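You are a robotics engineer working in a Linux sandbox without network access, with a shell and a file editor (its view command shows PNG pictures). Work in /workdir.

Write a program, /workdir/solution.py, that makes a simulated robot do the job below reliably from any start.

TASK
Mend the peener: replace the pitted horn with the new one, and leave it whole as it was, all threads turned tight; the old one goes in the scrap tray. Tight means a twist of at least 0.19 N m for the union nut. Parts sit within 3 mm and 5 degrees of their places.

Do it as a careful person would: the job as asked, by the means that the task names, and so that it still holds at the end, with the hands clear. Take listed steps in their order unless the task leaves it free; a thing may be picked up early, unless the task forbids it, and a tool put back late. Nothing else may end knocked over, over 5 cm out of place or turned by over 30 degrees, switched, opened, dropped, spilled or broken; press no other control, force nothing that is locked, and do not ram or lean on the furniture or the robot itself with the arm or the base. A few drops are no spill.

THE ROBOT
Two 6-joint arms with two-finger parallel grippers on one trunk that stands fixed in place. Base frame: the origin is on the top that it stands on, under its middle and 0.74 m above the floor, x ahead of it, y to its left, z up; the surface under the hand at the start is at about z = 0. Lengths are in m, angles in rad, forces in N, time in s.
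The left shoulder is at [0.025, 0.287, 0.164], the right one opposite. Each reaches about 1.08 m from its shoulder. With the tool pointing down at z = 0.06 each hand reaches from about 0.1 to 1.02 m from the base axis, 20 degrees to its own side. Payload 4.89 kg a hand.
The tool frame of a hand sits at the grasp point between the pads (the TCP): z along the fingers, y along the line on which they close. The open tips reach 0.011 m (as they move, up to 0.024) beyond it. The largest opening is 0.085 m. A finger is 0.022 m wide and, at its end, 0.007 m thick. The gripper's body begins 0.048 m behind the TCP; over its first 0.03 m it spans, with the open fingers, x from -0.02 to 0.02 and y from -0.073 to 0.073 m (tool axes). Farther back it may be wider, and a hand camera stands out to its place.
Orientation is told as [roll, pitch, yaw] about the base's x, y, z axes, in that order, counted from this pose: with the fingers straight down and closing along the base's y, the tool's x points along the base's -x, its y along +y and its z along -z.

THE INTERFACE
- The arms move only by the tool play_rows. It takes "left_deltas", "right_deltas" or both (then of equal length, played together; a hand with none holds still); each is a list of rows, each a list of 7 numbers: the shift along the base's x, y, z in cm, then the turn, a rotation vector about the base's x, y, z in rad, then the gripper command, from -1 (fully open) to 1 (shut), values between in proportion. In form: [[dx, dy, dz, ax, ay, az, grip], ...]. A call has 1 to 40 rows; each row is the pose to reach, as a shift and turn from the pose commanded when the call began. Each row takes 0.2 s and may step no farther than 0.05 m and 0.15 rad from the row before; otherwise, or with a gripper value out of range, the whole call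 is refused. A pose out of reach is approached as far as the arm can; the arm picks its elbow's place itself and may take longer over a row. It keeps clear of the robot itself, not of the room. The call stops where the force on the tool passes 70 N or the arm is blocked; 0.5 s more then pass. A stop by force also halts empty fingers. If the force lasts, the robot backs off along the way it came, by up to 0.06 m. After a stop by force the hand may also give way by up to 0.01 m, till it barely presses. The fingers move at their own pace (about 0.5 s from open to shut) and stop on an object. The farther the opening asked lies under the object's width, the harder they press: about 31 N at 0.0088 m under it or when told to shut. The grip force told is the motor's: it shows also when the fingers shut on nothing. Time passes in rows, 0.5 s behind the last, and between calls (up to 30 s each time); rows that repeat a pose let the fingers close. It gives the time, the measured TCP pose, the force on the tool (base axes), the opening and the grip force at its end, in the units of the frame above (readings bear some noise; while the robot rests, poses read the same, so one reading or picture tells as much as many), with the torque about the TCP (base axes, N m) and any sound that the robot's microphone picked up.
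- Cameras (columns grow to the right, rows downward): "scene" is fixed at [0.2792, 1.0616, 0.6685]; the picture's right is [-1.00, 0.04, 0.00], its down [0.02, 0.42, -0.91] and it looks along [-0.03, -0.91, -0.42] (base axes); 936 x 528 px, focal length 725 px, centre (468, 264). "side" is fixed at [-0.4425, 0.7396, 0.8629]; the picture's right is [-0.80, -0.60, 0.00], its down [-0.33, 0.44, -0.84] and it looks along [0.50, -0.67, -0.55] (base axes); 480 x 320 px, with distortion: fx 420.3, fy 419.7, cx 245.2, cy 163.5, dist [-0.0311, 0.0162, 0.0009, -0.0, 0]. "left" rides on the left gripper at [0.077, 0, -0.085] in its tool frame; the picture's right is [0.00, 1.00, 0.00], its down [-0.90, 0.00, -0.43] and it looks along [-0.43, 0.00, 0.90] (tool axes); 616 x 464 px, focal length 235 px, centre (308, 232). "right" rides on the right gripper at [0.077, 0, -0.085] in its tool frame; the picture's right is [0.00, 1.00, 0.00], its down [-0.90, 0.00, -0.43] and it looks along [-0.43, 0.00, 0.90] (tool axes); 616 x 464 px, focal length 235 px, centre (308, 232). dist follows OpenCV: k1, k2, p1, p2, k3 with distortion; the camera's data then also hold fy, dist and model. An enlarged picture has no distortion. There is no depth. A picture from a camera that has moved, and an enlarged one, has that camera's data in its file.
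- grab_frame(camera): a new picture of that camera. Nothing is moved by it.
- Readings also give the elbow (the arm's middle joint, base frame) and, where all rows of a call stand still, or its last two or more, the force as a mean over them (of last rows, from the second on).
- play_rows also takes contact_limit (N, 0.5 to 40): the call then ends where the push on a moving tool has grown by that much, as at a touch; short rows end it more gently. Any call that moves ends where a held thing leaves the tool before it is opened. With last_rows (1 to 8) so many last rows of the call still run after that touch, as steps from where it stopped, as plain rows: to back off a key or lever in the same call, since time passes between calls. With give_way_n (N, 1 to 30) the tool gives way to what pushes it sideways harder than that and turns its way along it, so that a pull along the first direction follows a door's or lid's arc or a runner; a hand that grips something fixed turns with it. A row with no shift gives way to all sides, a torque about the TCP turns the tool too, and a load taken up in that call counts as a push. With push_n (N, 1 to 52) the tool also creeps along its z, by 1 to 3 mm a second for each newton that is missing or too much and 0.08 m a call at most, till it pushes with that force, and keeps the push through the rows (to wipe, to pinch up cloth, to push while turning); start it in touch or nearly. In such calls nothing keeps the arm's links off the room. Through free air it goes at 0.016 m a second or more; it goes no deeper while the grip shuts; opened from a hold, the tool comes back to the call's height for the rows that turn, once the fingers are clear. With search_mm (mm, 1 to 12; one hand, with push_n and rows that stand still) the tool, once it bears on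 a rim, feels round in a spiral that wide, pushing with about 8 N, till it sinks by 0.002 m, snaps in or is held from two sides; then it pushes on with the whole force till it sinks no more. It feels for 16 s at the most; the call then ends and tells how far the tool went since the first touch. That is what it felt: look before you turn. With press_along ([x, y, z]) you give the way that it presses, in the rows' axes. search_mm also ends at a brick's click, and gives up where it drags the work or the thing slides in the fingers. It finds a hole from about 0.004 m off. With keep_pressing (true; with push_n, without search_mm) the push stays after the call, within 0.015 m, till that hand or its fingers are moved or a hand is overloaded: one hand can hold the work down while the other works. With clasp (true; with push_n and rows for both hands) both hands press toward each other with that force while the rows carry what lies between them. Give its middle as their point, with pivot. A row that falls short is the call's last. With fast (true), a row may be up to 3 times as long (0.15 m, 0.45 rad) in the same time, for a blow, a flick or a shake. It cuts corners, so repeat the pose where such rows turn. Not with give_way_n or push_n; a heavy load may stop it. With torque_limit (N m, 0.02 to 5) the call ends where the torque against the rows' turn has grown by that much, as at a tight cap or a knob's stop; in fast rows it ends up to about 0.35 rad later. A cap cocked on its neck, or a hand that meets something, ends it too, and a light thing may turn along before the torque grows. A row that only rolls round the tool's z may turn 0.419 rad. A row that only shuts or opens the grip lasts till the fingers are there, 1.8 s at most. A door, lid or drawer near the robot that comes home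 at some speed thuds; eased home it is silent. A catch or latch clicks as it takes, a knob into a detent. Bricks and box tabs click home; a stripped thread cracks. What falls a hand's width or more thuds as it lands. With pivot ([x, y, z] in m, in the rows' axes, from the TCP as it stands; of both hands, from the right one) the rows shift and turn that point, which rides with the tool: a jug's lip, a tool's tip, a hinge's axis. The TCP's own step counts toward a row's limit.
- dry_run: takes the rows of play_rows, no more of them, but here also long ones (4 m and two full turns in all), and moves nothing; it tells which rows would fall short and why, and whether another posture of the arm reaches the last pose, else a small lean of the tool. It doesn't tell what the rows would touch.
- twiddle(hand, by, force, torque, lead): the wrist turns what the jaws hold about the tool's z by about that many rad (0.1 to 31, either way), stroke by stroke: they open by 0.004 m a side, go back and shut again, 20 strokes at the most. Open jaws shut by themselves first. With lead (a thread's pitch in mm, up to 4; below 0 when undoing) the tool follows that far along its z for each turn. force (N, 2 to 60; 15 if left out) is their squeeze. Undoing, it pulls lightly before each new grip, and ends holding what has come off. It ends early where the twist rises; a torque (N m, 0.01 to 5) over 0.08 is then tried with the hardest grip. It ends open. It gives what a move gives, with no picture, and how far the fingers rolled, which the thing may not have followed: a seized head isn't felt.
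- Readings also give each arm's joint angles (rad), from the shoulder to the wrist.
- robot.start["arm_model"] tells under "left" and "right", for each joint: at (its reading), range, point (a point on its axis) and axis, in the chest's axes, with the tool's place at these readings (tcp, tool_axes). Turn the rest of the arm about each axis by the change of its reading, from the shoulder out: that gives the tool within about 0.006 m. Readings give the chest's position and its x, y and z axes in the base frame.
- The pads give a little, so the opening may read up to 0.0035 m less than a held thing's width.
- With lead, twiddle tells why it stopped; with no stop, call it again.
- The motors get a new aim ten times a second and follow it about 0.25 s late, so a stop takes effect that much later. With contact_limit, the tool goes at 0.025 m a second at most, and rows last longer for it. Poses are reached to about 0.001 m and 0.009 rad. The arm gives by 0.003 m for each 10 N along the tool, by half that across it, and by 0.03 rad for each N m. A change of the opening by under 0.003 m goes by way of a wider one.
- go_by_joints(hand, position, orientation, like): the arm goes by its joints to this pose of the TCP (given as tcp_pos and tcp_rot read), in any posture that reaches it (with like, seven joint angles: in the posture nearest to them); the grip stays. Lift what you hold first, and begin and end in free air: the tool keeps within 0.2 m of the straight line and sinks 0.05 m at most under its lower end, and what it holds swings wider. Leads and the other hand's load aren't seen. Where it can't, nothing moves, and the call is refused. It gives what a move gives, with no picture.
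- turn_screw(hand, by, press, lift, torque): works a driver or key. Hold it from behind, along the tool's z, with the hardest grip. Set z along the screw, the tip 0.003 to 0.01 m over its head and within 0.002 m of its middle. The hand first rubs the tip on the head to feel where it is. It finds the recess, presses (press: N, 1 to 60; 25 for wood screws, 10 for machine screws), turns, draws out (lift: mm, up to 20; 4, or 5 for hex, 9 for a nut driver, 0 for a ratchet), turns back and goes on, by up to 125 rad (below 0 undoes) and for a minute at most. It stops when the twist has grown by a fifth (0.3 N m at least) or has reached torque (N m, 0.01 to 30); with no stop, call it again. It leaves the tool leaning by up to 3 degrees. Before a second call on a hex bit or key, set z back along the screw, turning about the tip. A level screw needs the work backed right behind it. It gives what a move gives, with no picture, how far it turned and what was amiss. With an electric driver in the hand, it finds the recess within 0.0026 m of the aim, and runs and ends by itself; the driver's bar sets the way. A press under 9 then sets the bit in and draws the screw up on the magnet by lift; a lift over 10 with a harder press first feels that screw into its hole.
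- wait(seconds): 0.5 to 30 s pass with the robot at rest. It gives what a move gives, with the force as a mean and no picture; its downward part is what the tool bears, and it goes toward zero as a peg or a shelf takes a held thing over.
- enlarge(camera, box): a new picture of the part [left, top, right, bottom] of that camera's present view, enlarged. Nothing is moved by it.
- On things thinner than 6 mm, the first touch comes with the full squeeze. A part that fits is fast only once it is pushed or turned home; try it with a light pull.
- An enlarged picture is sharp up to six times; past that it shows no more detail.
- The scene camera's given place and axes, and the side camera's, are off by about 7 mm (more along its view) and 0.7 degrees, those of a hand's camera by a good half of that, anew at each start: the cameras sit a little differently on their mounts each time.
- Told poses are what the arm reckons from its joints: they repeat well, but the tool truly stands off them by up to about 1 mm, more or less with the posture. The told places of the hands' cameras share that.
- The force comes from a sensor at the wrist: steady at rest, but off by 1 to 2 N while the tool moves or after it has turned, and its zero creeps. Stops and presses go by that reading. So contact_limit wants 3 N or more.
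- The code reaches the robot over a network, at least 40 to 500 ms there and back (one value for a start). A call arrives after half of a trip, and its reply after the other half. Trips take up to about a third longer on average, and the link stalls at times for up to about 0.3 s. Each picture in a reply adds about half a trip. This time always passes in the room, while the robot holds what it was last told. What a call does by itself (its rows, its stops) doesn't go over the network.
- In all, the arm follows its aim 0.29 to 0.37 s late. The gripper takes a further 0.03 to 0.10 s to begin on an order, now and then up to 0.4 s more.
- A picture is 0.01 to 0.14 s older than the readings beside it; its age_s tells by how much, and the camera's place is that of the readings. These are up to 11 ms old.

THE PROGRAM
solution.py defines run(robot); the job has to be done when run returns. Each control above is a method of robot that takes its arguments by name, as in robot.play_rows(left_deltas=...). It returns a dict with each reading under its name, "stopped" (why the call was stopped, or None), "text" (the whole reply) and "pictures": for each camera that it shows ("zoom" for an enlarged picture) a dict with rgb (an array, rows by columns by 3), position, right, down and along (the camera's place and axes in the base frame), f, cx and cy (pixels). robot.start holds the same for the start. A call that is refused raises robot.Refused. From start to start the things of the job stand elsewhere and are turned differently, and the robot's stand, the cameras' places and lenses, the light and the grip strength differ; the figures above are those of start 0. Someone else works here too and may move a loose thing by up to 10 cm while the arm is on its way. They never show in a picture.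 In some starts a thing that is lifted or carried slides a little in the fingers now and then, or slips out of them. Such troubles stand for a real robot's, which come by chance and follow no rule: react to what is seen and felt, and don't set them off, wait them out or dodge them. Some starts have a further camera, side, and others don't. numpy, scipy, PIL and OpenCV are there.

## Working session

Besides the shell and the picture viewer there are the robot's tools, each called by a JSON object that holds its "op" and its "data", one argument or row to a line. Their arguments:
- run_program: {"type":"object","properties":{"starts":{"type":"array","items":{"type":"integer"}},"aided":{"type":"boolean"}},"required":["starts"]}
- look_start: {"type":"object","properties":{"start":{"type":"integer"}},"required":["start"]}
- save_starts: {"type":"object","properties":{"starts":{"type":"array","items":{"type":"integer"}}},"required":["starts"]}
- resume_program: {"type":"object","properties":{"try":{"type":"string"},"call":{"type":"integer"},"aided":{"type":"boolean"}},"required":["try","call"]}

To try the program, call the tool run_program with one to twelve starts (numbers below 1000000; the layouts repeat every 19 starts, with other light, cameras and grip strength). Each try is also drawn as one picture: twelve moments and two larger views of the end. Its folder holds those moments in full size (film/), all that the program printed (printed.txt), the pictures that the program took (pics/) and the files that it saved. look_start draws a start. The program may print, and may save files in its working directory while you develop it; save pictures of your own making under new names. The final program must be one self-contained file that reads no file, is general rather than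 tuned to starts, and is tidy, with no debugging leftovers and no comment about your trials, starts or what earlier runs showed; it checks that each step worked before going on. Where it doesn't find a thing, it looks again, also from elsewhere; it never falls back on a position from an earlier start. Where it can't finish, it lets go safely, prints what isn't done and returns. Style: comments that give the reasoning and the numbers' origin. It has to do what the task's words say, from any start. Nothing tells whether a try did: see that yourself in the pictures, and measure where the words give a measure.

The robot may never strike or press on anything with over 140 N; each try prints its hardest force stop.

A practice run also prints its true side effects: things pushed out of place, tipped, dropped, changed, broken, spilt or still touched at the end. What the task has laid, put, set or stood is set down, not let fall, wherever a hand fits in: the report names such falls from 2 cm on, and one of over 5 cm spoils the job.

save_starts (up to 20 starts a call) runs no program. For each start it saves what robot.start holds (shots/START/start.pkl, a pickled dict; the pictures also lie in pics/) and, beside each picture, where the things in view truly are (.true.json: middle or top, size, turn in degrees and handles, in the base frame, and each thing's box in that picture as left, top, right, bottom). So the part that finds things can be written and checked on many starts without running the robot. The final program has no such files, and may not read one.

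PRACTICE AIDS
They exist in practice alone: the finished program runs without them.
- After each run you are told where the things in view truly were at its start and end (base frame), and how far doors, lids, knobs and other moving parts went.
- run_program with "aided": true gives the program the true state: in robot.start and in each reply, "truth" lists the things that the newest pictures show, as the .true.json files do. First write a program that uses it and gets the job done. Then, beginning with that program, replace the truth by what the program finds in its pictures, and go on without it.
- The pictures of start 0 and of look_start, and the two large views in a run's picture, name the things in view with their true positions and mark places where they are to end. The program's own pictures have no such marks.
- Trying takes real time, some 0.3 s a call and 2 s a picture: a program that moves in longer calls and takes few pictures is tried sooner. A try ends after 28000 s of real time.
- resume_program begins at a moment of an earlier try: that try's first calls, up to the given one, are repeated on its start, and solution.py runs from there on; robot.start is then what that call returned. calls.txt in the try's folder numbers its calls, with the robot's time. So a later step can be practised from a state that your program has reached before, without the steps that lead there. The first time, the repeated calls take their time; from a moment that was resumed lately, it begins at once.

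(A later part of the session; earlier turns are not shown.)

View /workdir/v/a.jpg

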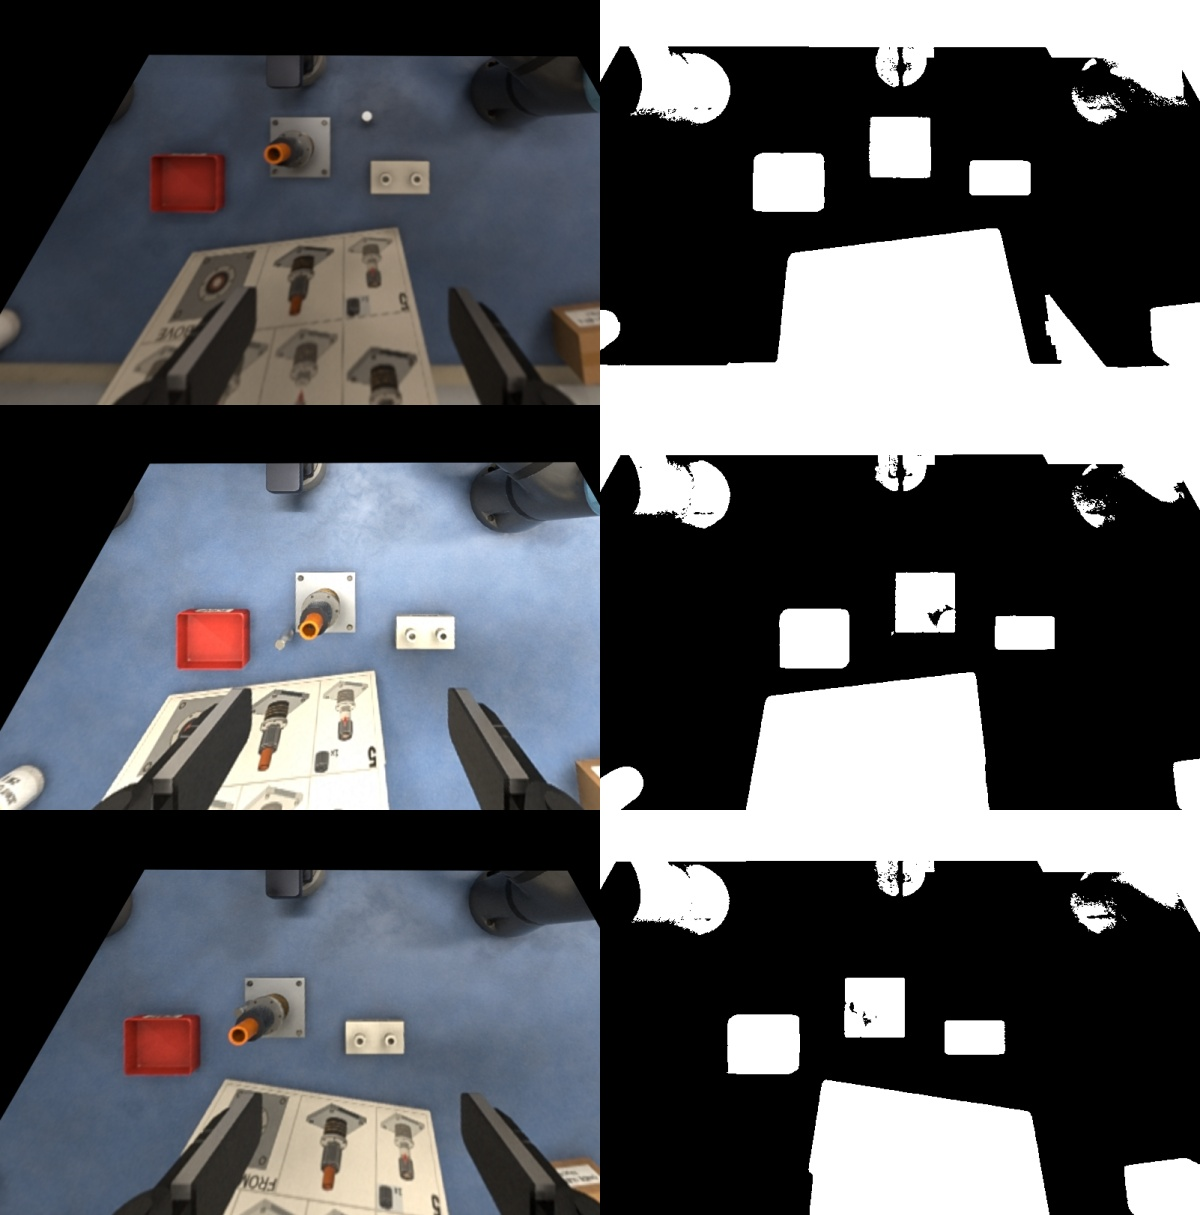

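```bash
cd /workdir; wc -l src/*; cat src/00_head.py src/05_blocks.py src/10_parts.py src/20_view.py
```

```text
  105 src/00_head.py
   20 src/05_blocks.py
  142 src/10_parts.py
  247 src/20_view.py
  275 src/30_scene.py
  222 src/40_arm.py
  639 src/50_job.py
   50 src/99_dev.py
 1700 total
"""Mend the peener: swap its pitted horn for the new one."""
import functools
import itertools
from collections import namedtuple

import cv2
import numpy as np
from scipy import ndimage
from scipy.interpolate import interp1d
from scipy.optimize import least_squares
from scipy.spatial.transform import Rotation, Slerp

MM = 0.001
UP = np.array([0.0, 0.0, 1.0])
DOWNWARD = np.diag([-1.0, 1.0, -1.0])   # the tool's axes at roll = pitch = yaw = 0
FULL_GAP = 0.085                        # the gripper's largest opening
PAD = 0.011                             # half a finger's width
PLAY = 0.014                            # how much wider than a part the fingers open for it


class Trouble(Exception):
    """A step has not worked; the text says what was seen or felt."""


# --------------------------------------------------------------------------- geometry

def unit(v):
    return v / np.linalg.norm(v, axis=-1, keepdims=True)


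def turn(rotvec):
    return Rotation.from_rotvec(rotvec).as_matrix()


def leaning(tilt, bearing):
    """Axes whose z is tilted toward the bearing and whose y is level."""
    return turn(UP * bearing) @ turn([0, tilt, 0])


def heading(angle):
    return np.array([np.cos(angle), np.sin(angle), 0.0])


def circle(count):
    return np.arange(count) * 2 * np.pi / count


def angle_between(a, b):
    return float(np.arctan2(np.linalg.norm(np.cross(a, b)), np.dot(a, b)))


def swing(a, b):
    """The smallest turn that takes direction a to direction b."""
    normal = np.cross(a, b)
    if np.linalg.norm(normal) < 1e-9:
        normal = np.cross(a, np.eye(3)[np.argmin(np.abs(a))])
    return turn(unit(normal) * angle_between(a, b))


class Pose(namedtuple("Pose", "p R")):
    """A place and three axes (the columns of R). A round part's z runs from its foot up."""

    def __matmul__(self, other):
        return Pose(self.p + self.R @ other.p, self.R @ other.R)

    def inverse(self):
        return Pose(-self.R.T @ self.p, self.R.T)

    def out(self, points):
        """Points of this frame, told in the outer one."""
        return np.asarray(points) @ self.R.T + self.p

    def into(self, points):
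        """Points of the outer frame, told in this one."""
        return (np.asarray(points) - self.p) @ self.R

    def shifted(self, shift):
        return Pose(self.p + shift, self.R)

    @property
    def axis(self):
        return self.R[:, 2]

    @property
    def tilt(self):
        return angle_between(self.axis, UP)

    @property
    def bearing(self):
        return np.arctan2(self.axis[1], self.axis[0])


def upright(x, y, z=0.0, yaw=0.0):
    return Pose(np.array([x, y, z], float), turn(UP * yaw))


def pointing_down(x, y, z, yaw):
    return Pose(np.array([x, y, z], float), turn(UP * yaw) @ DOWNWARD)


def small_pose(six):
    """A shift and a rotation vector as a pose."""
    return Pose(np.array(six[:3], float), turn(six[3:]))


class Block(namedtuple("Block", "pose half")):
    """Something to keep clear of: a box (three half sizes) or a drum (radius, half height)."""

    def distance(self, points):
        own = np.abs(self.pose.into(points))
        if len(self.half) == 2:
            own = np.stack([np.hypot(own[..., 0], own[..., 1]), own[..., 2]], -1)
        beyond = own - self.half
        return np.linalg.norm(np.maximum(beyond, 0), axis=-1) + np.minimum(beyond.max(-1), 0)


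def box(pose, *spans):
    low, high = np.transpose(spans)
    return Block(pose @ upright(*(low + high) / 2), (high - low) / 2)


def drum(pose, radius, low, high):
    return Block(pose @ upright(0, 0, (low + high) / 2), np.array([radius, (high - low) / 2]))


# --------------------------------------------------------------------------- the parts

class Solid:
    """A turned part, given by its section: (radius, height) corners in mm, running out along
    the underside, up the outside and back in over the top."""

    def __init__(self, section):
        self.section = np.array(section, float) * MM
        self.radius, self.height = self.section.max(axis=0)
        self.starts, self.ends = self.section[:-1], self.section[1:]
        run = unit(self.ends - self.starts)
        self.normals = np.c_[run[:, 1], -run[:, 0]]

    def hides(self, points, eye):
        """Which points (own frame) this solid hides from the eye: each piece of the section
        is a cone n_r r + n_z z = k, which a line of sight meets where a quadratic is zero."""
        ray = unit(eye - points)[:, None, :]
        origin = points[:, None, :]
        nr, nz = self.normals.T
        rest = (self.normals * self.starts).sum(1) - nz * origin[..., 2]
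        rate = nz * ray[..., 2]
        a = nr ** 2 * (ray[..., :2] ** 2).sum(-1) - rate ** 2 + 1e-15
        b = nr ** 2 * (origin * ray)[..., :2].sum(-1) + rest * rate
        c = nr ** 2 * (origin[..., :2] ** 2).sum(-1) - rest ** 2
        root = np.sqrt(np.maximum(b * b - a * c, 0))
        run = self.ends - self.starts
        hidden = np.zeros(len(points), bool)
        for reach in ((-b - root) / a, (-b + root) / a):
            hit = origin + reach[..., None] * ray
            off = np.stack([np.hypot(hit[..., 0], hit[..., 1]), hit[..., 2]], -1) - self.starts
            share = (off * run).sum(-1) / (run * run).sum(-1)
            on_it = (np.abs((off * self.normals).sum(-1)) < 1e-6) & (share > 0) & (share < 1)
            hidden |= (on_it & (reach > 0.1 * MM)).any(1)
        return hidden

    def edges(self, eye, spacing):
        """Points and directions of the rims and outlines that show from the eye (own frame)."""
        points, tangents = [], []
        bearing, distance = np.arctan2(eye[1], eye[0]), np.hypot(eye[0], eye[1])
        for i, (start, end, normal) in enumerate(zip(self.starts, self.ends, self.normals)):
            r, z = start
            if r > 0:
                count = max(12, int(2 * np.pi * r / spacing))
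                a = bearing + np.arange(count) * 2 * np.pi / count
                sight = np.c_[distance * np.cos(a - bearing) - r, np.full(count, eye[2] - z)]
                before = self.normals[i - 1]
                # A corner of over 30 degrees shows as a line; a softer one only as an outline.
                shows = ((sight @ normal) * (sight @ before) < 0) | (normal @ before < 0.87)
                points.append(np.c_[r * np.cos(a), r * np.sin(a), np.full(count, z)][shows])
                tangents.append(np.c_[-np.sin(a), np.cos(a), np.zeros(count)][shows])
            graze = (normal @ start - normal[1] * eye[2]) / (normal[0] * distance + 1e-12)
            count = int(np.linalg.norm(end - start) * distance / np.linalg.norm(eye) / spacing + 0.5)
            if normal[0] > 0 and abs(graze) < 1 and count:
                line = start + np.outer((np.arange(count) + 0.5) / count, end - start)
                for side in (-1, 1):
                    plane = np.array([heading(bearing + side * np.arccos(graze)), UP])
                    points.append(line @ plane)
                    tangents.append(np.tile(unit((end - start) @ plane), (count, 1)))
        points, tangents = np.concatenate(points), np.concatenate(tangents)
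        shown = ~self.hides(points, eye)
        return points[shown], tangents[shown]

    def skin(self):
        """Points all over the outside: a ring on each outward piece of the section."""
        middles = ((self.starts + self.ends) / 2)[self.normals[:, 0] > -0.5]
        return np.concatenate([middles @ [heading(a), UP] for a in circle(16)])

    def blocks(self, pose):
        return [drum(pose, max(start[0], end[0]), start[1], end[1] + MM)
                for start, end in zip(self.starts, self.ends) if end[1] - start[1] > 3 * MM]

    def middle(self, pose):
        return pose.out(UP * self.height / 2)

    def heights(self, pose):
        """Its lowest and its highest z in that pose."""
        along, across = self.section[:, 1] * pose.axis[2], self.section[:, 0] * np.hypot(*pose.axis[:2])
        return pose.p[2] + (along - across).min(), pose.p[2] + (along + across).max()

    def resting(self, x, y, floor, tilt=0.0, bearing=0.0):
        """Its pose with the middle over (x, y), the top tilted toward `bearing`, touching the floor."""
        pose = Pose(np.array([x, y, 0.0]), leaning(tilt, bearing)) @ upright(0, 0, -self.height / 2)
        return pose.shifted(UP * (floor - self.heights(pose)[0]))


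class Part:
    """A part of the peener. The sizes (mm) are measured in enlarged pictures and with the fingers.

    by_top, by_foot: its width where fingers that come from that end hold it, and how far along they go;
    seat: the height of its foot over the bench when it is put on; entry: the same when, on its way
    down, it comes to its closest fit; lie: its tilt in degrees when it lies on its side;
    warmth: the range of its colour, as View.warmth tells it."""

    def __init__(self, name, section, by_top, by_foot, seat, entry, lie, warmth):
        self.name, self.solid, self.lie, self.warmth = name, Solid(section), np.radians(lie), warmth
        self.by_top, self.by_foot = np.multiply([by_top, by_foot], MM)
        self.seat, self.entry = seat * MM, entry * MM
        self.end_for_end = Pose(UP * self.solid.height, turn([np.pi, 0, 0]))

    def grip(self, end, lean, past=7.5 * MM):
        """Its pose in the frame of a tool that comes from its top and leans by so many degrees. The
        finger's corner is `past` the axis: less than the horn's radius, to miss the floor."""
        width, depth = end
        tip, sin, cos = tip_reach(width), np.sin(np.radians(lean)) + 1e-9, np.cos(np.radians(lean))
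        point = (PAD * abs(cos) + tip * sin - past) * np.array([-cos, 0, sin])
        to_edge = min((PAD - point[0]) / sin, (tip - point[2]) / cos if cos > 0 else np.inf)
        foot = point + (to_edge + self.solid.height - depth) * np.array([sin, 0, cos])
        return Pose(foot, turn([0, np.pi + np.radians(lean), 0]))

    def grips(self):
        """Ways to hold it, as (price, grip, width). Squarely from the top is best. A leaning tool gets
        round obstacles, and can turn it from lying to standing. If it has rolled up against
        something, it can still be pinched from end to end."""
        top, foot, length = self.by_top, self.by_foot, self.solid.height
        yield 0, self.grip(top, 0, PAD), top[0]
        others = [(0.2, self.grip(top, 15, PAD), top[0])]
        others += [(0.3, self.grip(top, lean), top[0]) for lean in (0, 30, 45, 55, 65, 78, 93)]
        others += [(0.6, self.grip(foot, lean) @ self.end_for_end, foot[0]) for lean in (0, 25, 45, 65, 85)]
        others += [(1, Pose(np.array([x, -length / 2, tip_reach(length) - 4 * MM]), turn([-np.pi / 2, 0, 0])), length)
                   for x in (-7 * MM, 7 * MM)]
        for price, grip, width in others:
            yield price, grip, width
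            yield price, upright(0, 0, 0, np.pi) @ grip, width   # the camera on the other side


HORN = dict(section=[(0, 0), (4.8, 0), (5.8, 1), (5.8, 13), (12, 13), (12, 23), (9, 34), (9, 54.2), (8.2, 55), (0, 55)],
            by_top=(18, 19.5), by_foot=(24, 25), seat=65, entry=78, lie=95.5)
OLD_HORN = Part("pitted horn", **HORN, warmth=(0.55, 1.5))
NEW_HORN = Part("new horn", **HORN, warmth=(-0.2, 0.5))
SLEEVE = Part("guide sleeve", [(12.5, 0), (17.2, 0), (17.2, 21.3), (12.5, 21.2), (12.5, 0)],
              by_top=(34.4, 13), by_foot=(34.4, 13), seat=78, entry=120, lie=90, warmth=(0.05, 0.9))
CHAMBER = Part("shot chamber", [(9.5, 0), (17.2, 0), (17.2, 5.2), (13.25, 6), (13.25, 41.4), (9.5, 41), (9.5, 0)],
               by_top=(26.5, 26.5), by_foot=(34.4, 10), seat=100, entry=120, lie=96, warmth=(0.7, 9))
NUT = Part("union nut", [(18.5, 0), (23.4, 0), (23.4, 35), (22.4, 39), (13.75, 38.5), (13.75, 34), (18.5, 34), (18.5, 0)],
           by_top=(46.6, 30), by_foot=(46.6, 30), seat=78, entry=108, lie=90, warmth=(-0.4, 0.9))
ASSEMBLY = (NEW_HORN, SLEEVE, CHAMBER, NUT)   # in the order in which they go on
BODY = Solid([(0, 12), (29, 12), (29, 54), (34, 54), (34, 59.2), (33.2, 60), (17, 60), (17, 66), (17.9, 66),
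              (17.9, 76), (16.4, 78), (7.3, 78), (6.3, 77), (6.3, 64), (0, 64)])
PITCH = 1.5 * MM      # of the nut's thread, the only one in the peener
NUT_TIGHT = 72 * MM   # the height of the nut's foot when it is screwed down


# --------------------------------------------------------------------------- seeing

def tip_reach(gap):
    """How far the finger tips stand beyond the TCP. They swing on 57 mm links, which gives the
    11 mm (open) and 24 mm (shut) of the gripper's description."""
    return np.sqrt(0.0572 ** 2 - (gap / 2 - 0.005) ** 2) - 0.0325


def sample(image, u, v):
    return cv2.remap(image, np.asarray(u, np.float32), np.asarray(v, np.float32), cv2.INTER_LINEAR)


def edge_field(rgb, blur):
    """Edge direction as (cos, sin) of twice its angle, about 1 long on a clear edge and near 0
    elsewhere. Polished steel mirrors what is round it, so contrast and its sign are left out:
    all that stands above the picture's own grain counts alike. Changes of hue weigh more than
    those of brightness, which shadows and sheen make too."""
    image = cv2.GaussianBlur(np.sqrt(rgb.astype(np.float32) + 10), (0, 0), blur)
    image = cv2.transform(image, 2.5 * np.eye(3) - 0.5)
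    gx, gy = cv2.Scharr(image, -1, 1, 0), cv2.Scharr(image, -1, 0, 1)
    xx, yy, xy = (cv2.transform(a * b, np.ones((1, 3))) for a, b in ((gx, gx), (gy, gy), (gx, gy)))
    energy = xx + yy
    grain = 6 * np.percentile(energy[energy > 1e-6][::7], 35)
    ridge = cv2.dilate(energy, np.ones((2 * int(blur + 1) + 1,) * 2, np.uint8))
    return np.dstack([xx - yy, 2 * xy]) / (ridge + grain)[..., None]


class View:
    """One picture of a hand's camera, with the pose and the opening that the hand had."""

    def __init__(self, picture, tool, gap, correction, cast):
        self.rgb, self.f = picture["rgb"], picture["f"]
        self.centre = np.array([picture["cx"], picture["cy"]]) - 0.5   # pixel middles are whole
        axes = np.array([picture["right"], picture["down"], picture["along"]]).T
        self.told = Pose(np.array(picture["position"], float), Rotation.from_matrix(axes).as_matrix())
        self.camera = self.told @ correction
        self.tool, self.gap, self.cast = tool, gap, cast
        self.edge_maps = {}

    def pixels(self, points, camera=None):
        local = (camera or self.camera).into(points)
        return self.centre + self.f * local[..., :2] / np.maximum(local[..., 2:], 1e-3)

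    def scale(self, point):
        """Pixels per metre at that point."""
        return self.f / max(self.camera.into(point)[2], 0.03)

    def rays(self, pixels):
        """The pixels' lines of sight (base axes), each as long as one unit of depth."""
        flat = (np.asarray(pixels, float) - self.centre) / self.f
        return np.concatenate([flat, np.ones(flat.shape[:-1] + (1,))], -1) @ self.camera.R.T

    def on_plane(self, pixels, z):
        """Where the pixels' lines of sight meet the level plane at height z."""
        rays = self.rays(pixels)
        return self.camera.p + rays * (z - self.camera.p[2]) / np.minimum(rays[..., 2:], -1e-3)

    def hand_depth(self):
        """For every third pixel, the depth at which it meets the hand's own fingers or body."""
        rows, columns = np.mgrid[1:self.rgb.shape[0] + 2:3, 1:self.rgb.shape[1] + 2:3]
        rays = self.rays(np.dstack([columns, rows])) @ self.tool.R + 1e-12
        eye = self.tool.into(self.camera.p)
        half, tip = self.gap / 2, tip_reach(self.gap)
        boxes = [((-0.04, -0.075, -0.07), (0.022, 0.075, -0.046))]
        for side in (-1, 1):
            boxes.append(((-0.012, side * (half - 0.7 * MM), -0.07), (0.012, side * (half + 0.015), tip + MM)))
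            boxes.append(((-0.02, side * (half + MM), -0.07), (0.02, side * 0.075, tip - 0.034)))
        depth = np.full(rows.shape, np.inf)
        for first, second in boxes:
            a, b = (first - eye) / rays, (second - eye) / rays
            enter, leave = np.minimum(a, b).max(-1), np.maximum(a, b).min(-1)
            depth = np.where((0 < enter) & (enter < leave), np.minimum(enter, depth), depth)
        return depth

    def shows(self, points, others=()):
        """Which points lie in the picture, and behind neither the hand nor one of the other solids."""
        pixels = self.pixels(points)
        inside = np.clip(pixels, 3, np.array(self.rgb.shape[1::-1]) - 4)
        cells = (inside / 3).astype(int)
        depth = self.camera.into(points)[..., 2]
        shown = (inside == pixels).all(-1) & (depth < self.hand_depth[cells[..., 1], cells[..., 0]])
        for solid, pose in others:
            shown &= ~solid.hides(pose.into(points), pose.into(self.camera.p))
        return shown

    def edge_map(self, blur):
        blur = round(2 ** (round(2 * np.log2(max(blur, 0.7))) / 2), 2)
        if blur not in self.edge_maps:
            self.edge_maps[blur] = edge_field(self.rgb, blur)
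        return self.edge_maps[blur]

    def colours(self, points):
        pixels = self.pixels(points)
        return sample(self.rgb, pixels[..., 0], pixels[..., 1])

    def warmth(self, points):
        """log(red / blue) at these points, less that of the blue bench: free of light and colour
        cast, it is 0 on the bench, 0.28 on steel, 0.42 on cream paint and over 1 on red and orange."""
        colours = np.log(self.colours(points) + 4.0)
        return colours[..., 0] - colours[..., 2] - self.cast

    def outline(self, solid, pose, spacing, others=()):
        """The solid's edges that this picture should show: points (base frame), their pixels,
        and the edges' normals in the picture."""
        points, tangents = solid.edges(pose.into(self.camera.p), spacing)
        points, tangents = pose.out(points), tangents @ pose.R.T
        shown = self.shows(points, others)
        points, tangents = points[shown], tangents[shown]
        pixels = self.pixels(points)
        along = unit(self.pixels(points + 1e-5 * tangents) - pixels + 1e-12)
        return points, pixels, along[:, ::-1] * (1, -1)

    def nearest_edges(self, pixels, normals, reach):
        """For each pixel: the offset along its normal to the best edge within about `reach`
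        pixels, and that edge's clearness."""
        steps = np.arange(-np.ceil(2 * reach) - 1, np.ceil(2 * reach) + 2)
        lines = pixels[:, None, :] + steps[None, :, None] * normals[:, None, :]
        values = sample(self.edge_map(1.4), lines[..., 0], lines[..., 1])
        clear = (values * doubled(normals)[:, None, :]).sum(-1)
        low, mid, high = clear[:, :-2], clear[:, 1:-1], clear[:, 2:]
        peaks = np.where((mid >= low) & (mid > high), np.maximum(mid, 0), 0)
        offsets = steps[1:-1] + np.clip(0.5 * (high - low) / np.maximum(2 * mid - low - high, 1e-6), -0.5, 0.5)
        best = np.arange(len(pixels)), np.argmax(peaks * np.exp(-0.5 * (offsets / reach) ** 2), 1)
        return offsets[best], peaks[best]


def doubled(normals):
    return np.c_[normals[:, 0] ** 2 - normals[:, 1] ** 2, 2 * normals[:, 0] * normals[:, 1]]


def fit_edges(views, solids, model, spread, reaches, others=()):
    """Adjust a model till the edges of its solids lie on those of the pictures.

    model(x) gives the solids' poses and the views' cameras for parameters x, which start at 0 and
    are expected within `spread`. Each round looks for edges within one of `reaches` (mm) and
    takes robust Gauss-Newton steps."""
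    spread = np.asarray(spread, float)
    x = np.zeros(len(spread))
    for reach in reaches:
        poses, cameras = model(x * spread)
        matches = []
        for (j, view), (i, solid) in itertools.product(enumerate(views), enumerate(solids)):
            view.camera = cameras[j]
            rest = [pair for k, pair in enumerate(zip(solids, poses)) if k != i] + list(others)
            points, pixels, normals = view.outline(solid, poses[i], 1.2 * MM, rest)
            if len(points):
                per_mm = view.scale(points.mean(0)) * MM
                offsets, clear = view.nearest_edges(pixels, normals, max(reach * per_mm, 1.0))
                matches.append((i, j, poses[i].into(points), pixels + offsets[:, None] * normals,
                                normals / per_mm, clear))
        if not matches:
            break

        def misses(y):
            poses, cameras = model(y * spread)
            return np.concatenate([((views[j].pixels(poses[i].out(own), cameras[j]) - found) * normals).sum(1)
                                   for i, j, own, found, normals, _ in matches])

        clear = np.concatenate([match[-1] for match in matches])
        miss = misses(x)
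        slopes = np.array([(misses(x + 0.01 * e) - miss) / 0.01 for e in np.eye(len(x))]).T
        step = np.zeros(len(x))
        for _ in range(5):
            # Neighbouring edge points err alike, so each counts as no better than 0.3 mm.
            weights = clear ** 2 / (1 + (2 * (miss + slopes @ step) / reach) ** 2) ** 2 / 0.3 ** 2
            weighted = slopes.T * weights
            step = -np.linalg.solve(weighted @ slopes + np.eye(len(x)), weighted @ miss + x)
        x = x + step
    return x * spread


def agreement(views, solid, pose, others=()):
    """How much of the solid's outline the pictures bear out, from 0 to 1."""
    marks = []
    for view in views:
        _, pixels, normals = view.outline(solid, pose, 1.5 * MM, others)
        if len(pixels):
            allowed = max(0.4 * MM * view.scale(pose.p), 0.002 * view.f, 0.9)   # pixels
            offsets, clear = view.nearest_edges(pixels, normals, allowed)
            marks.extend(clear * np.exp(-0.5 * (offsets / allowed) ** 2))
    return np.sum(marks) / max(len(marks), 40)   # a short piece of outline proves little


def best_matches(views, solid, poses, shifts, others=(), blur=0.55 * MM):
    """Each pose at the shift where its outline meets the most edges, the best of them first."""
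    scores = np.zeros((len(poses), len(shifts)))
    for score, pose in zip(scores, poses):
        count = 0
        for view in views:
            points, _, normals = view.outline(solid, pose, 3.5 * blur, others)
            if len(points):
                pixels = view.pixels(points + shifts[:, None])
                values = sample(view.edge_map(blur * view.scale(pose.p)), pixels[..., 0], pixels[..., 1])
                score += np.maximum((values * doubled(normals)).sum(-1), 0).sum(1)
                count += len(points)
        score /= max(count, 30)
    return [poses[i].shifted(shifts[scores[i].argmax()]) for i in np.argsort(-scores.max(1))]


def lattice(*spans):
    """All points of a grid; each span is (first, last, step) in mm."""
    axes = [np.arange(first, last + step / 2, step) for first, last, step in spans]
    return np.stack(np.meshgrid(*axes, indexing="ij"), -1) * MM


def level_shifts(reach):
    return lattice((-reach, reach, 1), (-reach, reach, 1), (0, 0, 1)).reshape(-1, 3)


def refine(views, solid, pose, spread, others=()):
    """Fit one solid; `spread` is how far it may shift along and turn about the base's axes."""
    middle = pose.out(UP * solid.height / 2)

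    def moved(x):
        return Pose(middle + x[:3] + turn(x[3:]) @ (pose.p - middle), turn(x[3:]) @ pose.R)

    cameras = [view.camera for view in views]
    return moved(fit_edges(views, [solid], lambda x: ([moved(x)], cameras), spread, (2, 1.2, 0.7, 0.4), others))


def calibration(views, stack):
    """How the camera truly sits on its mount, and how far the peener stands from where it was
    taken to be, from pictures of its (solid, pose) stack from several sides. The mount is off by
    about 4 mm and 0.01 rad. The middle of the top gives a first answer, all the edges the last."""
    solids, poses = zip(*stack)
    spread = np.array([5 * MM] * 2 + [4 * MM] * 3 + [0.01] * 3)
    top = int(np.argmax([solid.heights(pose)[1] for solid, pose in stack]))
    crown, others = UP * solids[top].height, stack[:top] + stack[top + 1:]
    seen = [view.pixels(best_matches([view], solids[top], [poses[top]], level_shifts(18), others)[0].out(crown))
            for view in views]

    def model(x):
        return [pose.shifted([x[0], x[1], 0]) for pose in poses], [view.told @ small_pose(x[2:]) for view in views]

    def misses(y):
        placed, cameras = model(y * spread)
        point = placed[top].out(crown)
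        return np.concatenate([y] + [(view.pixels(point, camera) - pixel) / (view.scale(point) * MM)
                                     for view, camera, pixel in zip(views, cameras, seen)])

    rough = least_squares(misses, np.zeros(8), loss="soft_l1").x * spread
    x = rough + fit_edges(views, solids, lambda step: model(rough + step), spread, (3, 2, 1.4, 1, 0.6, 0.4, 0.3))
    note("calibration", rough * 1000, x * 1000)  #DEV
    return small_pose(x[2:]), np.array([x[0], x[1], 0])
```

```bash
cd /workdir; cat src/30_scene.py
```

```text
# --------------------------------------------------------------------------- the bench

CELL = 1.5   # mm; about what one pixel covers in a picture of the whole bench
BENCH = lattice((-120, 690, CELL), (-600, 600, CELL), (0, 0, 1))[:, :, 0]
TRAY_FLOOR = 0.004
BLUE, RED = (-0.5, 0.18), (0.8, 9)   # the warmth of the bench and of the scrap tray


def steady_warmth(views, z):
    """A map of the least warmth that any picture shows at height z. Of what stands higher or
    lower, each picture draws another shadow, so mostly the things of that height remain."""
    grid = BENCH + UP * z
    warmth = np.min([np.where(view.shows(grid), view.warmth(grid), np.inf) for view in views], 0)
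    return np.where(np.isfinite(warmth), warmth, np.nan)


def changes(views, earlier, z):
    """A map of how much all the pictures differ, at height z, from earlier ones taken from the
    same places. Hue weighs more than brightness, which the arm's shadow changes too."""
    grid, least = BENCH + UP * z, np.full(BENCH.shape[:2], np.inf)
    for new, old in itertools.product(views, earlier):
        if np.linalg.norm(new.camera.p - old.camera.p) < 0.03:
            shown = new.shows(grid) & old.shows(grid)
            ratio = cv2.GaussianBlur(np.log((new.colours(grid) + 12.0) / (old.colours(grid) + 12.0)), (0, 0), 1)
            change = np.linalg.norm((ratio - np.median(ratio[shown], 0)) @ (2.5 * np.eye(3) - 0.65), axis=-1)
            least[shown] = np.minimum(least, change)[shown]
    return np.where(np.isfinite(least), least, 0)


def find_rectangle(mask, inner, outer, yaws):
    """Where the mask fills an inner rectangle and spares the rest of an outer one, or None.
    Each is (x from, x to, half its width) in mm."""
    reach = CELL * np.ceil(np.hypot(max(-outer[0], outer[1]), outer[2]) / CELL)
    cells = lattice((-reach, reach, CELL), (-reach, reach, CELL), (0, 0, 1))[:, :, 0] / MM
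    best, found = 0.55, None
    for yaw in np.radians(yaws):
        x, y, _ = np.moveaxis(cells @ turn(UP * yaw), -1, 0)
        core, whole = ((low <= x) & (x <= high) & (np.abs(y) <= half) for low, high, half in (inner, outer))
        rim = whole & ~core
        scores = cv2.filter2D(mask.astype(np.float32), -1, core / core.sum() - rim / rim.sum())
        if scores.max() > best:
            best, found = scores.max(), upright(*BENCH.reshape(-1, 3)[scores.argmax()], yaw)
    return found


def likely_poses(views, solid, tilt, floor, count=4):
    """Where the solid may rest at this tilt. The pictures are redrawn from straight above at the
    height of its top (or, lying, of its axis); there its edges agree and add up. Many things have
    straight edges, so a lying one must also be a patch of its size that isn't the bench's blue."""
    standing = abs(np.cos(tilt)) > 0.9
    model = solid.resting(0, 0, floor, tilt)
    level = solid.heights(model)[1] if standing else solid.middle(model)[2]
    grid = BENCH + UP * level
    shown = [view.shows(grid)[..., None] for view in views]
    field = sum(edge_field(view.colours(grid), 0.7) * seen for view, seen in zip(views, shown))
    field = np.dstack([field / np.sqrt(np.maximum(sum(shown), 1)), steady_warmth(views, level) > 0.14])
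    bearings, scores = circle(1 if standing else 30), []
    for bearing in bearings:
        model = solid.resting(0, 0, floor, tilt, bearing)
        points, tangents = solid.edges(model.into([0.01, 0, 10]), 0.5 * MM)
        points, tangents = model.out(points), unit((tangents @ model.R.T)[:, :2] + 1e-9)
        near = (points[:, 2] > level - 2 * MM) | (not standing)
        kernel = np.zeros((55, 55, 3))
        cells = np.round(points[near, :2] / (CELL * MM)).astype(np.int32) + 27
        # The map's rows run along x and its columns along y.
        np.add.at(kernel[..., :2], tuple(cells.T), doubled(tangents[near] * (1, -1)) / near.sum())
        if not standing:
            patch = cv2.fillConvexPoly(np.zeros((55, 55)), cv2.convexHull(cells[:, ::-1]), 1)
            rim = ndimage.grey_dilation(patch, 11) - patch
            kernel[..., 2] = patch / patch.sum() - rim / rim.sum()
        scores.append(sum(cv2.filter2D(np.float32(field[..., i]), -1, kernel[..., i]) for i in range(3)))
    best = np.max(scores, 0)
    peaks = np.argwhere(best == ndimage.maximum_filter(best, 21))
    peaks = peaks[np.argsort(-best[tuple(peaks.T)])[:count]]
    return [solid.resting(*BENCH[i, j, :2], floor, tilt, bearings[np.argmax([score[i, j] for score in scores])])
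            for i, j in peaks]


def likeness(views, part, pose, others):
    """How well the pictures show the part in that pose: by its outline, less any wrong colour."""
    points = pose.out(part.solid.skin())
    hiding = [(part.solid, pose)] + list(others)
    warmth = np.concatenate([view.warmth(points[None])[0][view.shows(points, hiding)] for view in views])
    if not len(warmth):
        return 0.0
    off_colour = max(part.warmth[0] - np.median(warmth), np.median(warmth) - part.warmth[1], 0)
    if views[0].f > 300: note("     likeness", part.name, "%.2f warmth %.2f" % (agreement(views, part.solid, pose, others), np.median(warmth)))  #DEV
    return agreement(views, part.solid, pose, others) - 3 * off_colour


def measure(views, part, middle, others):
    """A part's pose from close pictures, given roughly its middle. It may stand on either end or
    lie, and do so askew, with one side up on an edge."""
    variants = [(0, 0), (np.pi, 0), *itertools.product((0.25, np.pi - 0.25), circle(8)),
                *itertools.product(part.lie + np.r_[-0.25, 0, 0.25], circle(30))]
    poses = [Pose(middle, leaning(*variant)) @ upright(0, 0, -part.solid.height / 2) for variant in variants]
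    coarse = lattice((-12, 12, 2), (-12, 12, 2), (-18, 18, 3)).reshape(-1, 3)
    fine = lattice((-2, 2, 1), (-2, 2, 1), (-3, 3, 1.5)).reshape(-1, 3)
    poses = best_matches(views, part.solid, poses, coarse, others, 1.1 * MM)[:10]
    poses = [refine(views, part.solid, pose, [2 * MM] * 3 + [0.08] * 3, others)
             for pose in best_matches(views, part.solid, poses, fine, others)[:5]]
    pose = max(poses, key=lambda pose: agreement(views, part.solid, pose, others))
    return pose @ part.end_for_end if part is SLEEVE and pose.axis[2] < 0 else pose   # its ends are alike


class Scene:
    """What has been seen of the bench. A part is listed while it rests at a known place."""

    def __init__(self):
        self.peener = self.tray = self.stand = self.leaflet = None
        self.parts = {}
        self.bare = None   # a map of how far each spot lies within bare bench

    def seat(self, part):
        return upright(*self.peener.p[:2], part.seat)

    def on_peener(self, pose):
        return np.linalg.norm((pose.p - self.peener.p)[:2]) < 0.02 and pose.p[2] > 0.05

    def seated(self, part, pose):
        """Well inside the task's 3 mm and 5 degrees. The nut may be screwed down any way."""
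        off = pose.p - self.seat(part).p
        return np.hypot(*off[:2]) < 2 * MM and off[2] < 2 * MM and pose.p[2] > 0.05 and pose.tilt < np.radians(3.5)

    def solids(self, without=None):
        return [(BODY, self.peener)] + [(part.solid, pose) for part, pose in self.parts.items() if part is not without]

    def stack(self):
        return [(solid, pose) for solid, pose in self.solids() if solid is BODY or self.on_peener(pose)]

    def shift_peener(self, shift):
        self.parts.update({part: pose.shifted(shift) for part, pose in self.parts.items() if self.on_peener(pose)})
        self.peener = self.peener.shifted(shift)

    def blocks(self, without=None):
        """All that the arm must keep clear of; the sizes (m) are measured in the pictures."""
        origin, wide = upright(0, 0), (-2, 2)
        mast = Pose(UP * 0.1, turn([0, -0.235, 0]))
        blocks = [box(origin, wide, wide, (-1, 0)),
                  box(origin, wide, (-2, -0.62), wide),   # a wall may stand just beyond the right arm
                  drum(upright(0.06, 0.42), 0.085, 0, 0.23), drum(upright(0.06, -0.42), 0.085, 0, 0.23),
                  drum(origin, 0.05, 0, 0.085), drum(origin, 0.072, 0.085, 0.104), drum(mast, 0.016, 0, 1)]
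        if self.peener is None:
            return blocks + [box(origin, (0.15, 1), wide, (0, 0.27))]   # the leaflet is the tallest thing
        blocks.append(box(self.peener, (-0.056, 0.056), (-0.056, 0.056), (0, 0.012)))
        for solid, pose in self.solids(without):
            blocks += solid.blocks(pose)
        if self.leaflet is None:
            blocks.append(box(origin, (self.peener.p[0] + 0.16, 1), wide, (0, 0.27)))
        else:
            # Its face slopes back from the foot at 58 degrees; the wall is behind its easel.
            face = self.leaflet @ Pose(np.zeros(3), turn([0, np.radians(32), 0]))
            blocks += [box(face, (-0.005, 0.2), (-0.215, 0.215), (-0.1, 0.32)),
                       box(origin, (self.leaflet.p[0] + 0.24, 2), wide, wide)]
        if self.stand is not None:
            blocks.append(box(self.stand, (-0.032, 0.032), (-0.058, 0.058), (0, 0.014)))
            blocks += [drum(self.stand @ upright(0, y), 0.012, 0, 0.029) for y in (-0.029, 0.029)]
        if self.tray is not None:
            x, y = np.array([-0.055, 0.055]), np.array([-0.065, 0.065])
            blocks.append(box(self.tray, x, y, (0, TRAY_FLOOR)))
            blocks += [box(self.tray, sorted((edge, 0.85 * edge)), y, (0, 0.028)) for edge in x]
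            blocks += [box(self.tray, x, sorted((edge, 0.87 * edge)), (0, 0.028)) for edge in y]
        return blocks

    def thicket(self):
        """The space that the hand enters only straight from above, after a look: as high as a
        loose thing can stand anywhere on the bench, and a wide berth round the peener."""
        blocks = [box(upright(0, 0), (-2, 2), (-2, 2), (-1, 0.075))]
        if self.peener is not None:
            top = max(solid.heights(pose)[1] for solid, pose in self.stack())
            blocks.append(drum(self.peener, 0.05, -1, top + 0.012))
        return blocks

    def rested(self, part, pose):
        """The pose of rest that a measured pose is close to, or None: on its seat, or standing
        or lying on something level."""
        if self.on_peener(pose):
            return upright(*self.peener.p[:2], min(pose.p[2], part.seat)) if self.seated(part, pose) else None
        x, y, _ = part.solid.middle(pose)
        tilt = min((0, part.lie, np.pi), key=lambda natural: abs(natural - pose.tilt))
        probes = np.array([[x, y, part.solid.heights(pose)[0] + rise * MM] for rise in np.arange(4, -4, -0.2)])
        solid = np.min([block.distance(probes) for block in self.blocks(part)], 0) < 0
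        if abs(tilt - pose.tilt) < np.radians(6) and solid.any() and not solid[0]:
            return part.solid.resting(x, y, probes[solid.argmax() - 1, 2], tilt, pose.bearing if tilt else 0)
        return None

    def in_tray(self, part, pose):
        inside = np.abs(self.tray.into(pose.out(part.solid.skin()))[:, :2]) < (0.05, 0.06)
        return inside.all() and part.solid.heights(pose)[0] < TRAY_FLOOR + 4 * MM

    def find_peener(self, views):
        """The whole peener is known by the orange chamber that stands out of its nut."""
        def mark(pose):
            return likeness(views, CHAMBER, pose, [(NUT.solid, upright(*pose.p[:2], NUT_TIGHT))])

        chamber = max(likely_poses(views, CHAMBER.solid, 0, CHAMBER.seat, 8), key=mark)
        note("peener", chamber.p, mark(chamber))  #DEV
        if mark(chamber) > 0.15:
            x, y = chamber.p[:2]
            self.peener = upright(x, y)
            self.parts = {part: self.seat(part) for part in (OLD_HORN, SLEEVE, CHAMBER)}
            self.parts[NUT] = upright(x, y, NUT_TIGHT)

    def take_in(self, views):
        """Find the bare bench, the red tray, the leaflet's foot, the cream horn stand and the peener's plate."""
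        ground, raised = steady_warmth(views, 0), steady_warmth(views, 0.013)
        blue = cv2.medianBlur(np.uint8((ground < BLUE[1]) & (raised < BLUE[1])), 5)
        self.bare = ndimage.distance_transform_edt(blue) * CELL * MM
        red = steady_warmth(views, 0.028) > RED[0]
        self.tray = find_rectangle(red, (-55, 55, 65), (-65, 65, 75), range(-90, 90, 5)) or self.tray
        self.leaflet = find_rectangle(ground > 0.27, (0, 20, 210), (-20, 20, 240), range(-40, 41, 2)) or self.leaflet
        apart = np.linalg.norm(BENCH - self.peener.p, axis=-1)
        # What is unseen or far off must not pass for bare bench round the stand.
        covered = ~(raised < BLUE[1]) | (apart > 0.4)
        self.stand = find_rectangle(covered, (-31, 31, 57), (-41, 41, 67), range(-90, 90, 3)) or self.stand
        plate = find_rectangle((raised > 0.15) & (apart < 0.1), (-56, 56, 56), (-66, 66, 66), range(-45, 45, 5))
        if plate is not None:
            self.peener = Pose(self.peener.p, plate.R)
        note("things", *[(k, t and (t.p[:2], round(np.degrees(np.arctan2(t.R[1, 0], t.R[0, 0]))))) for k, t in dict(tray=self.tray, leaflet=self.leaflet, stand=self.stand, plate=plate).items()])  #DEV

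    def back_on_peener(self, views, part):
        """(mark, point) for a part that has fallen onto the peener, unless its seat is taken or covered."""
        if part is not NUT and any(self.on_peener(pose) and other.seat >= part.seat for other, pose in self.parts.items()):
            return []
        poses = [upright(*self.peener.p[:2], z) for z in np.arange(part.seat - 6 * MM, part.entry + 3 * MM, 2 * MM)]
        marks = [likeness(views, part, pose, self.solids()) for pose in poses]
        return [(max(marks), part.solid.middle(poses[np.argmax(marks)]))]

    def fresh_spots(self, views, earlier):
        """(mark, point) where the bench has changed, and no known part accounts for it."""
        grid, change = BENCH + UP * 0.015, changes(views, earlier, 0.015)
        for block in (block for solid, pose in self.solids() for block in solid.blocks(pose)):
            change[block.distance(grid) < 6 * MM] = 0
        change = cv2.GaussianBlur(np.minimum(change, 0.6), (0, 0), 9 / CELL)
        peaks = np.argwhere((change == ndimage.maximum_filter(change, 21)) & (change > 0.08))
        return [(change[i, j], BENCH[i, j] + UP * 0.024) for i, j in peaks]

    def lookalikes(self, views, part):
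        """(mark, point) where the pictures show something of the part's shape: on the bench, or on
        the peener's plate or the horn stand, which are both about 13 mm high."""
        found, others = [], self.solids()
        for tilt, floor in itertools.product((0, part.lie, np.pi), (0, 0.013)):
            for pose in likely_poses(views, part.solid, tilt, floor, 6):
                if min(block.distance(part.solid.middle(pose)) for block in self.blocks()) > 3 * MM:
                    pose = refine(views, part.solid, pose, (0.002, 0.002, 0.002, 0, 0, 0.1), others)
                    afloat = self.rested(part, pose) is None
                    found.append((likeness(views, part, pose, others) - 0.08 * afloat, part.solid.middle(pose)))
        return found

    def candidates(self, views, earlier, part):
        """Points where a lost part may be, the likeliest first."""
        found = self.back_on_peener(views, part) + self.fresh_spots(views, earlier) + self.lookalikes(views, part)
        points = []
        for mark, point in sorted(found, key=lambda pair: -pair[0]):
            if mark > 0.1 and all(np.linalg.norm((point - other) * (1, 1, 0.5)) > 0.012 for other in points):
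                points.append(point)
                if len(points) < 5: note("  candidate", part.name, round(mark, 2), point)  #DEV
        return points

    def free_spots(self, part, count):
        """Spots near the peener with bare bench round them and room for the fingers."""
        spots, bare = BENCH[::10, ::10].reshape(-1, 3), self.bare[::10, ::10].ravel()
        room = np.min([block.distance(spots + UP * 0.01) for block in self.blocks(part)[1:]] + [bare], 0)
        prices = np.linalg.norm(spots - self.peener.p, axis=1) + 8 * np.maximum(0.07 - room, 0)
        # Close to the mast and to the arms' bases the hand is cramped.
        for base, radius in (((0, 0, 0), 0.16), ((0.06, 0.42, 0), 0.32), ((0.06, -0.42, 0), 0.2)):
            prices += 3 * np.maximum(radius - np.linalg.norm(spots - base, axis=1), 0)
        prices += np.where(room > 0.04, 3 * np.maximum(0.09 - spots[:, 0], 0), np.inf)
        chosen = []
        while len(chosen) < count and np.isfinite(prices.min()):
            chosen.append((prices.min(), spots[prices.argmin()]))
            prices[np.linalg.norm(spots - chosen[-1][1], axis=1) < 0.05] = np.inf
        return chosen
```

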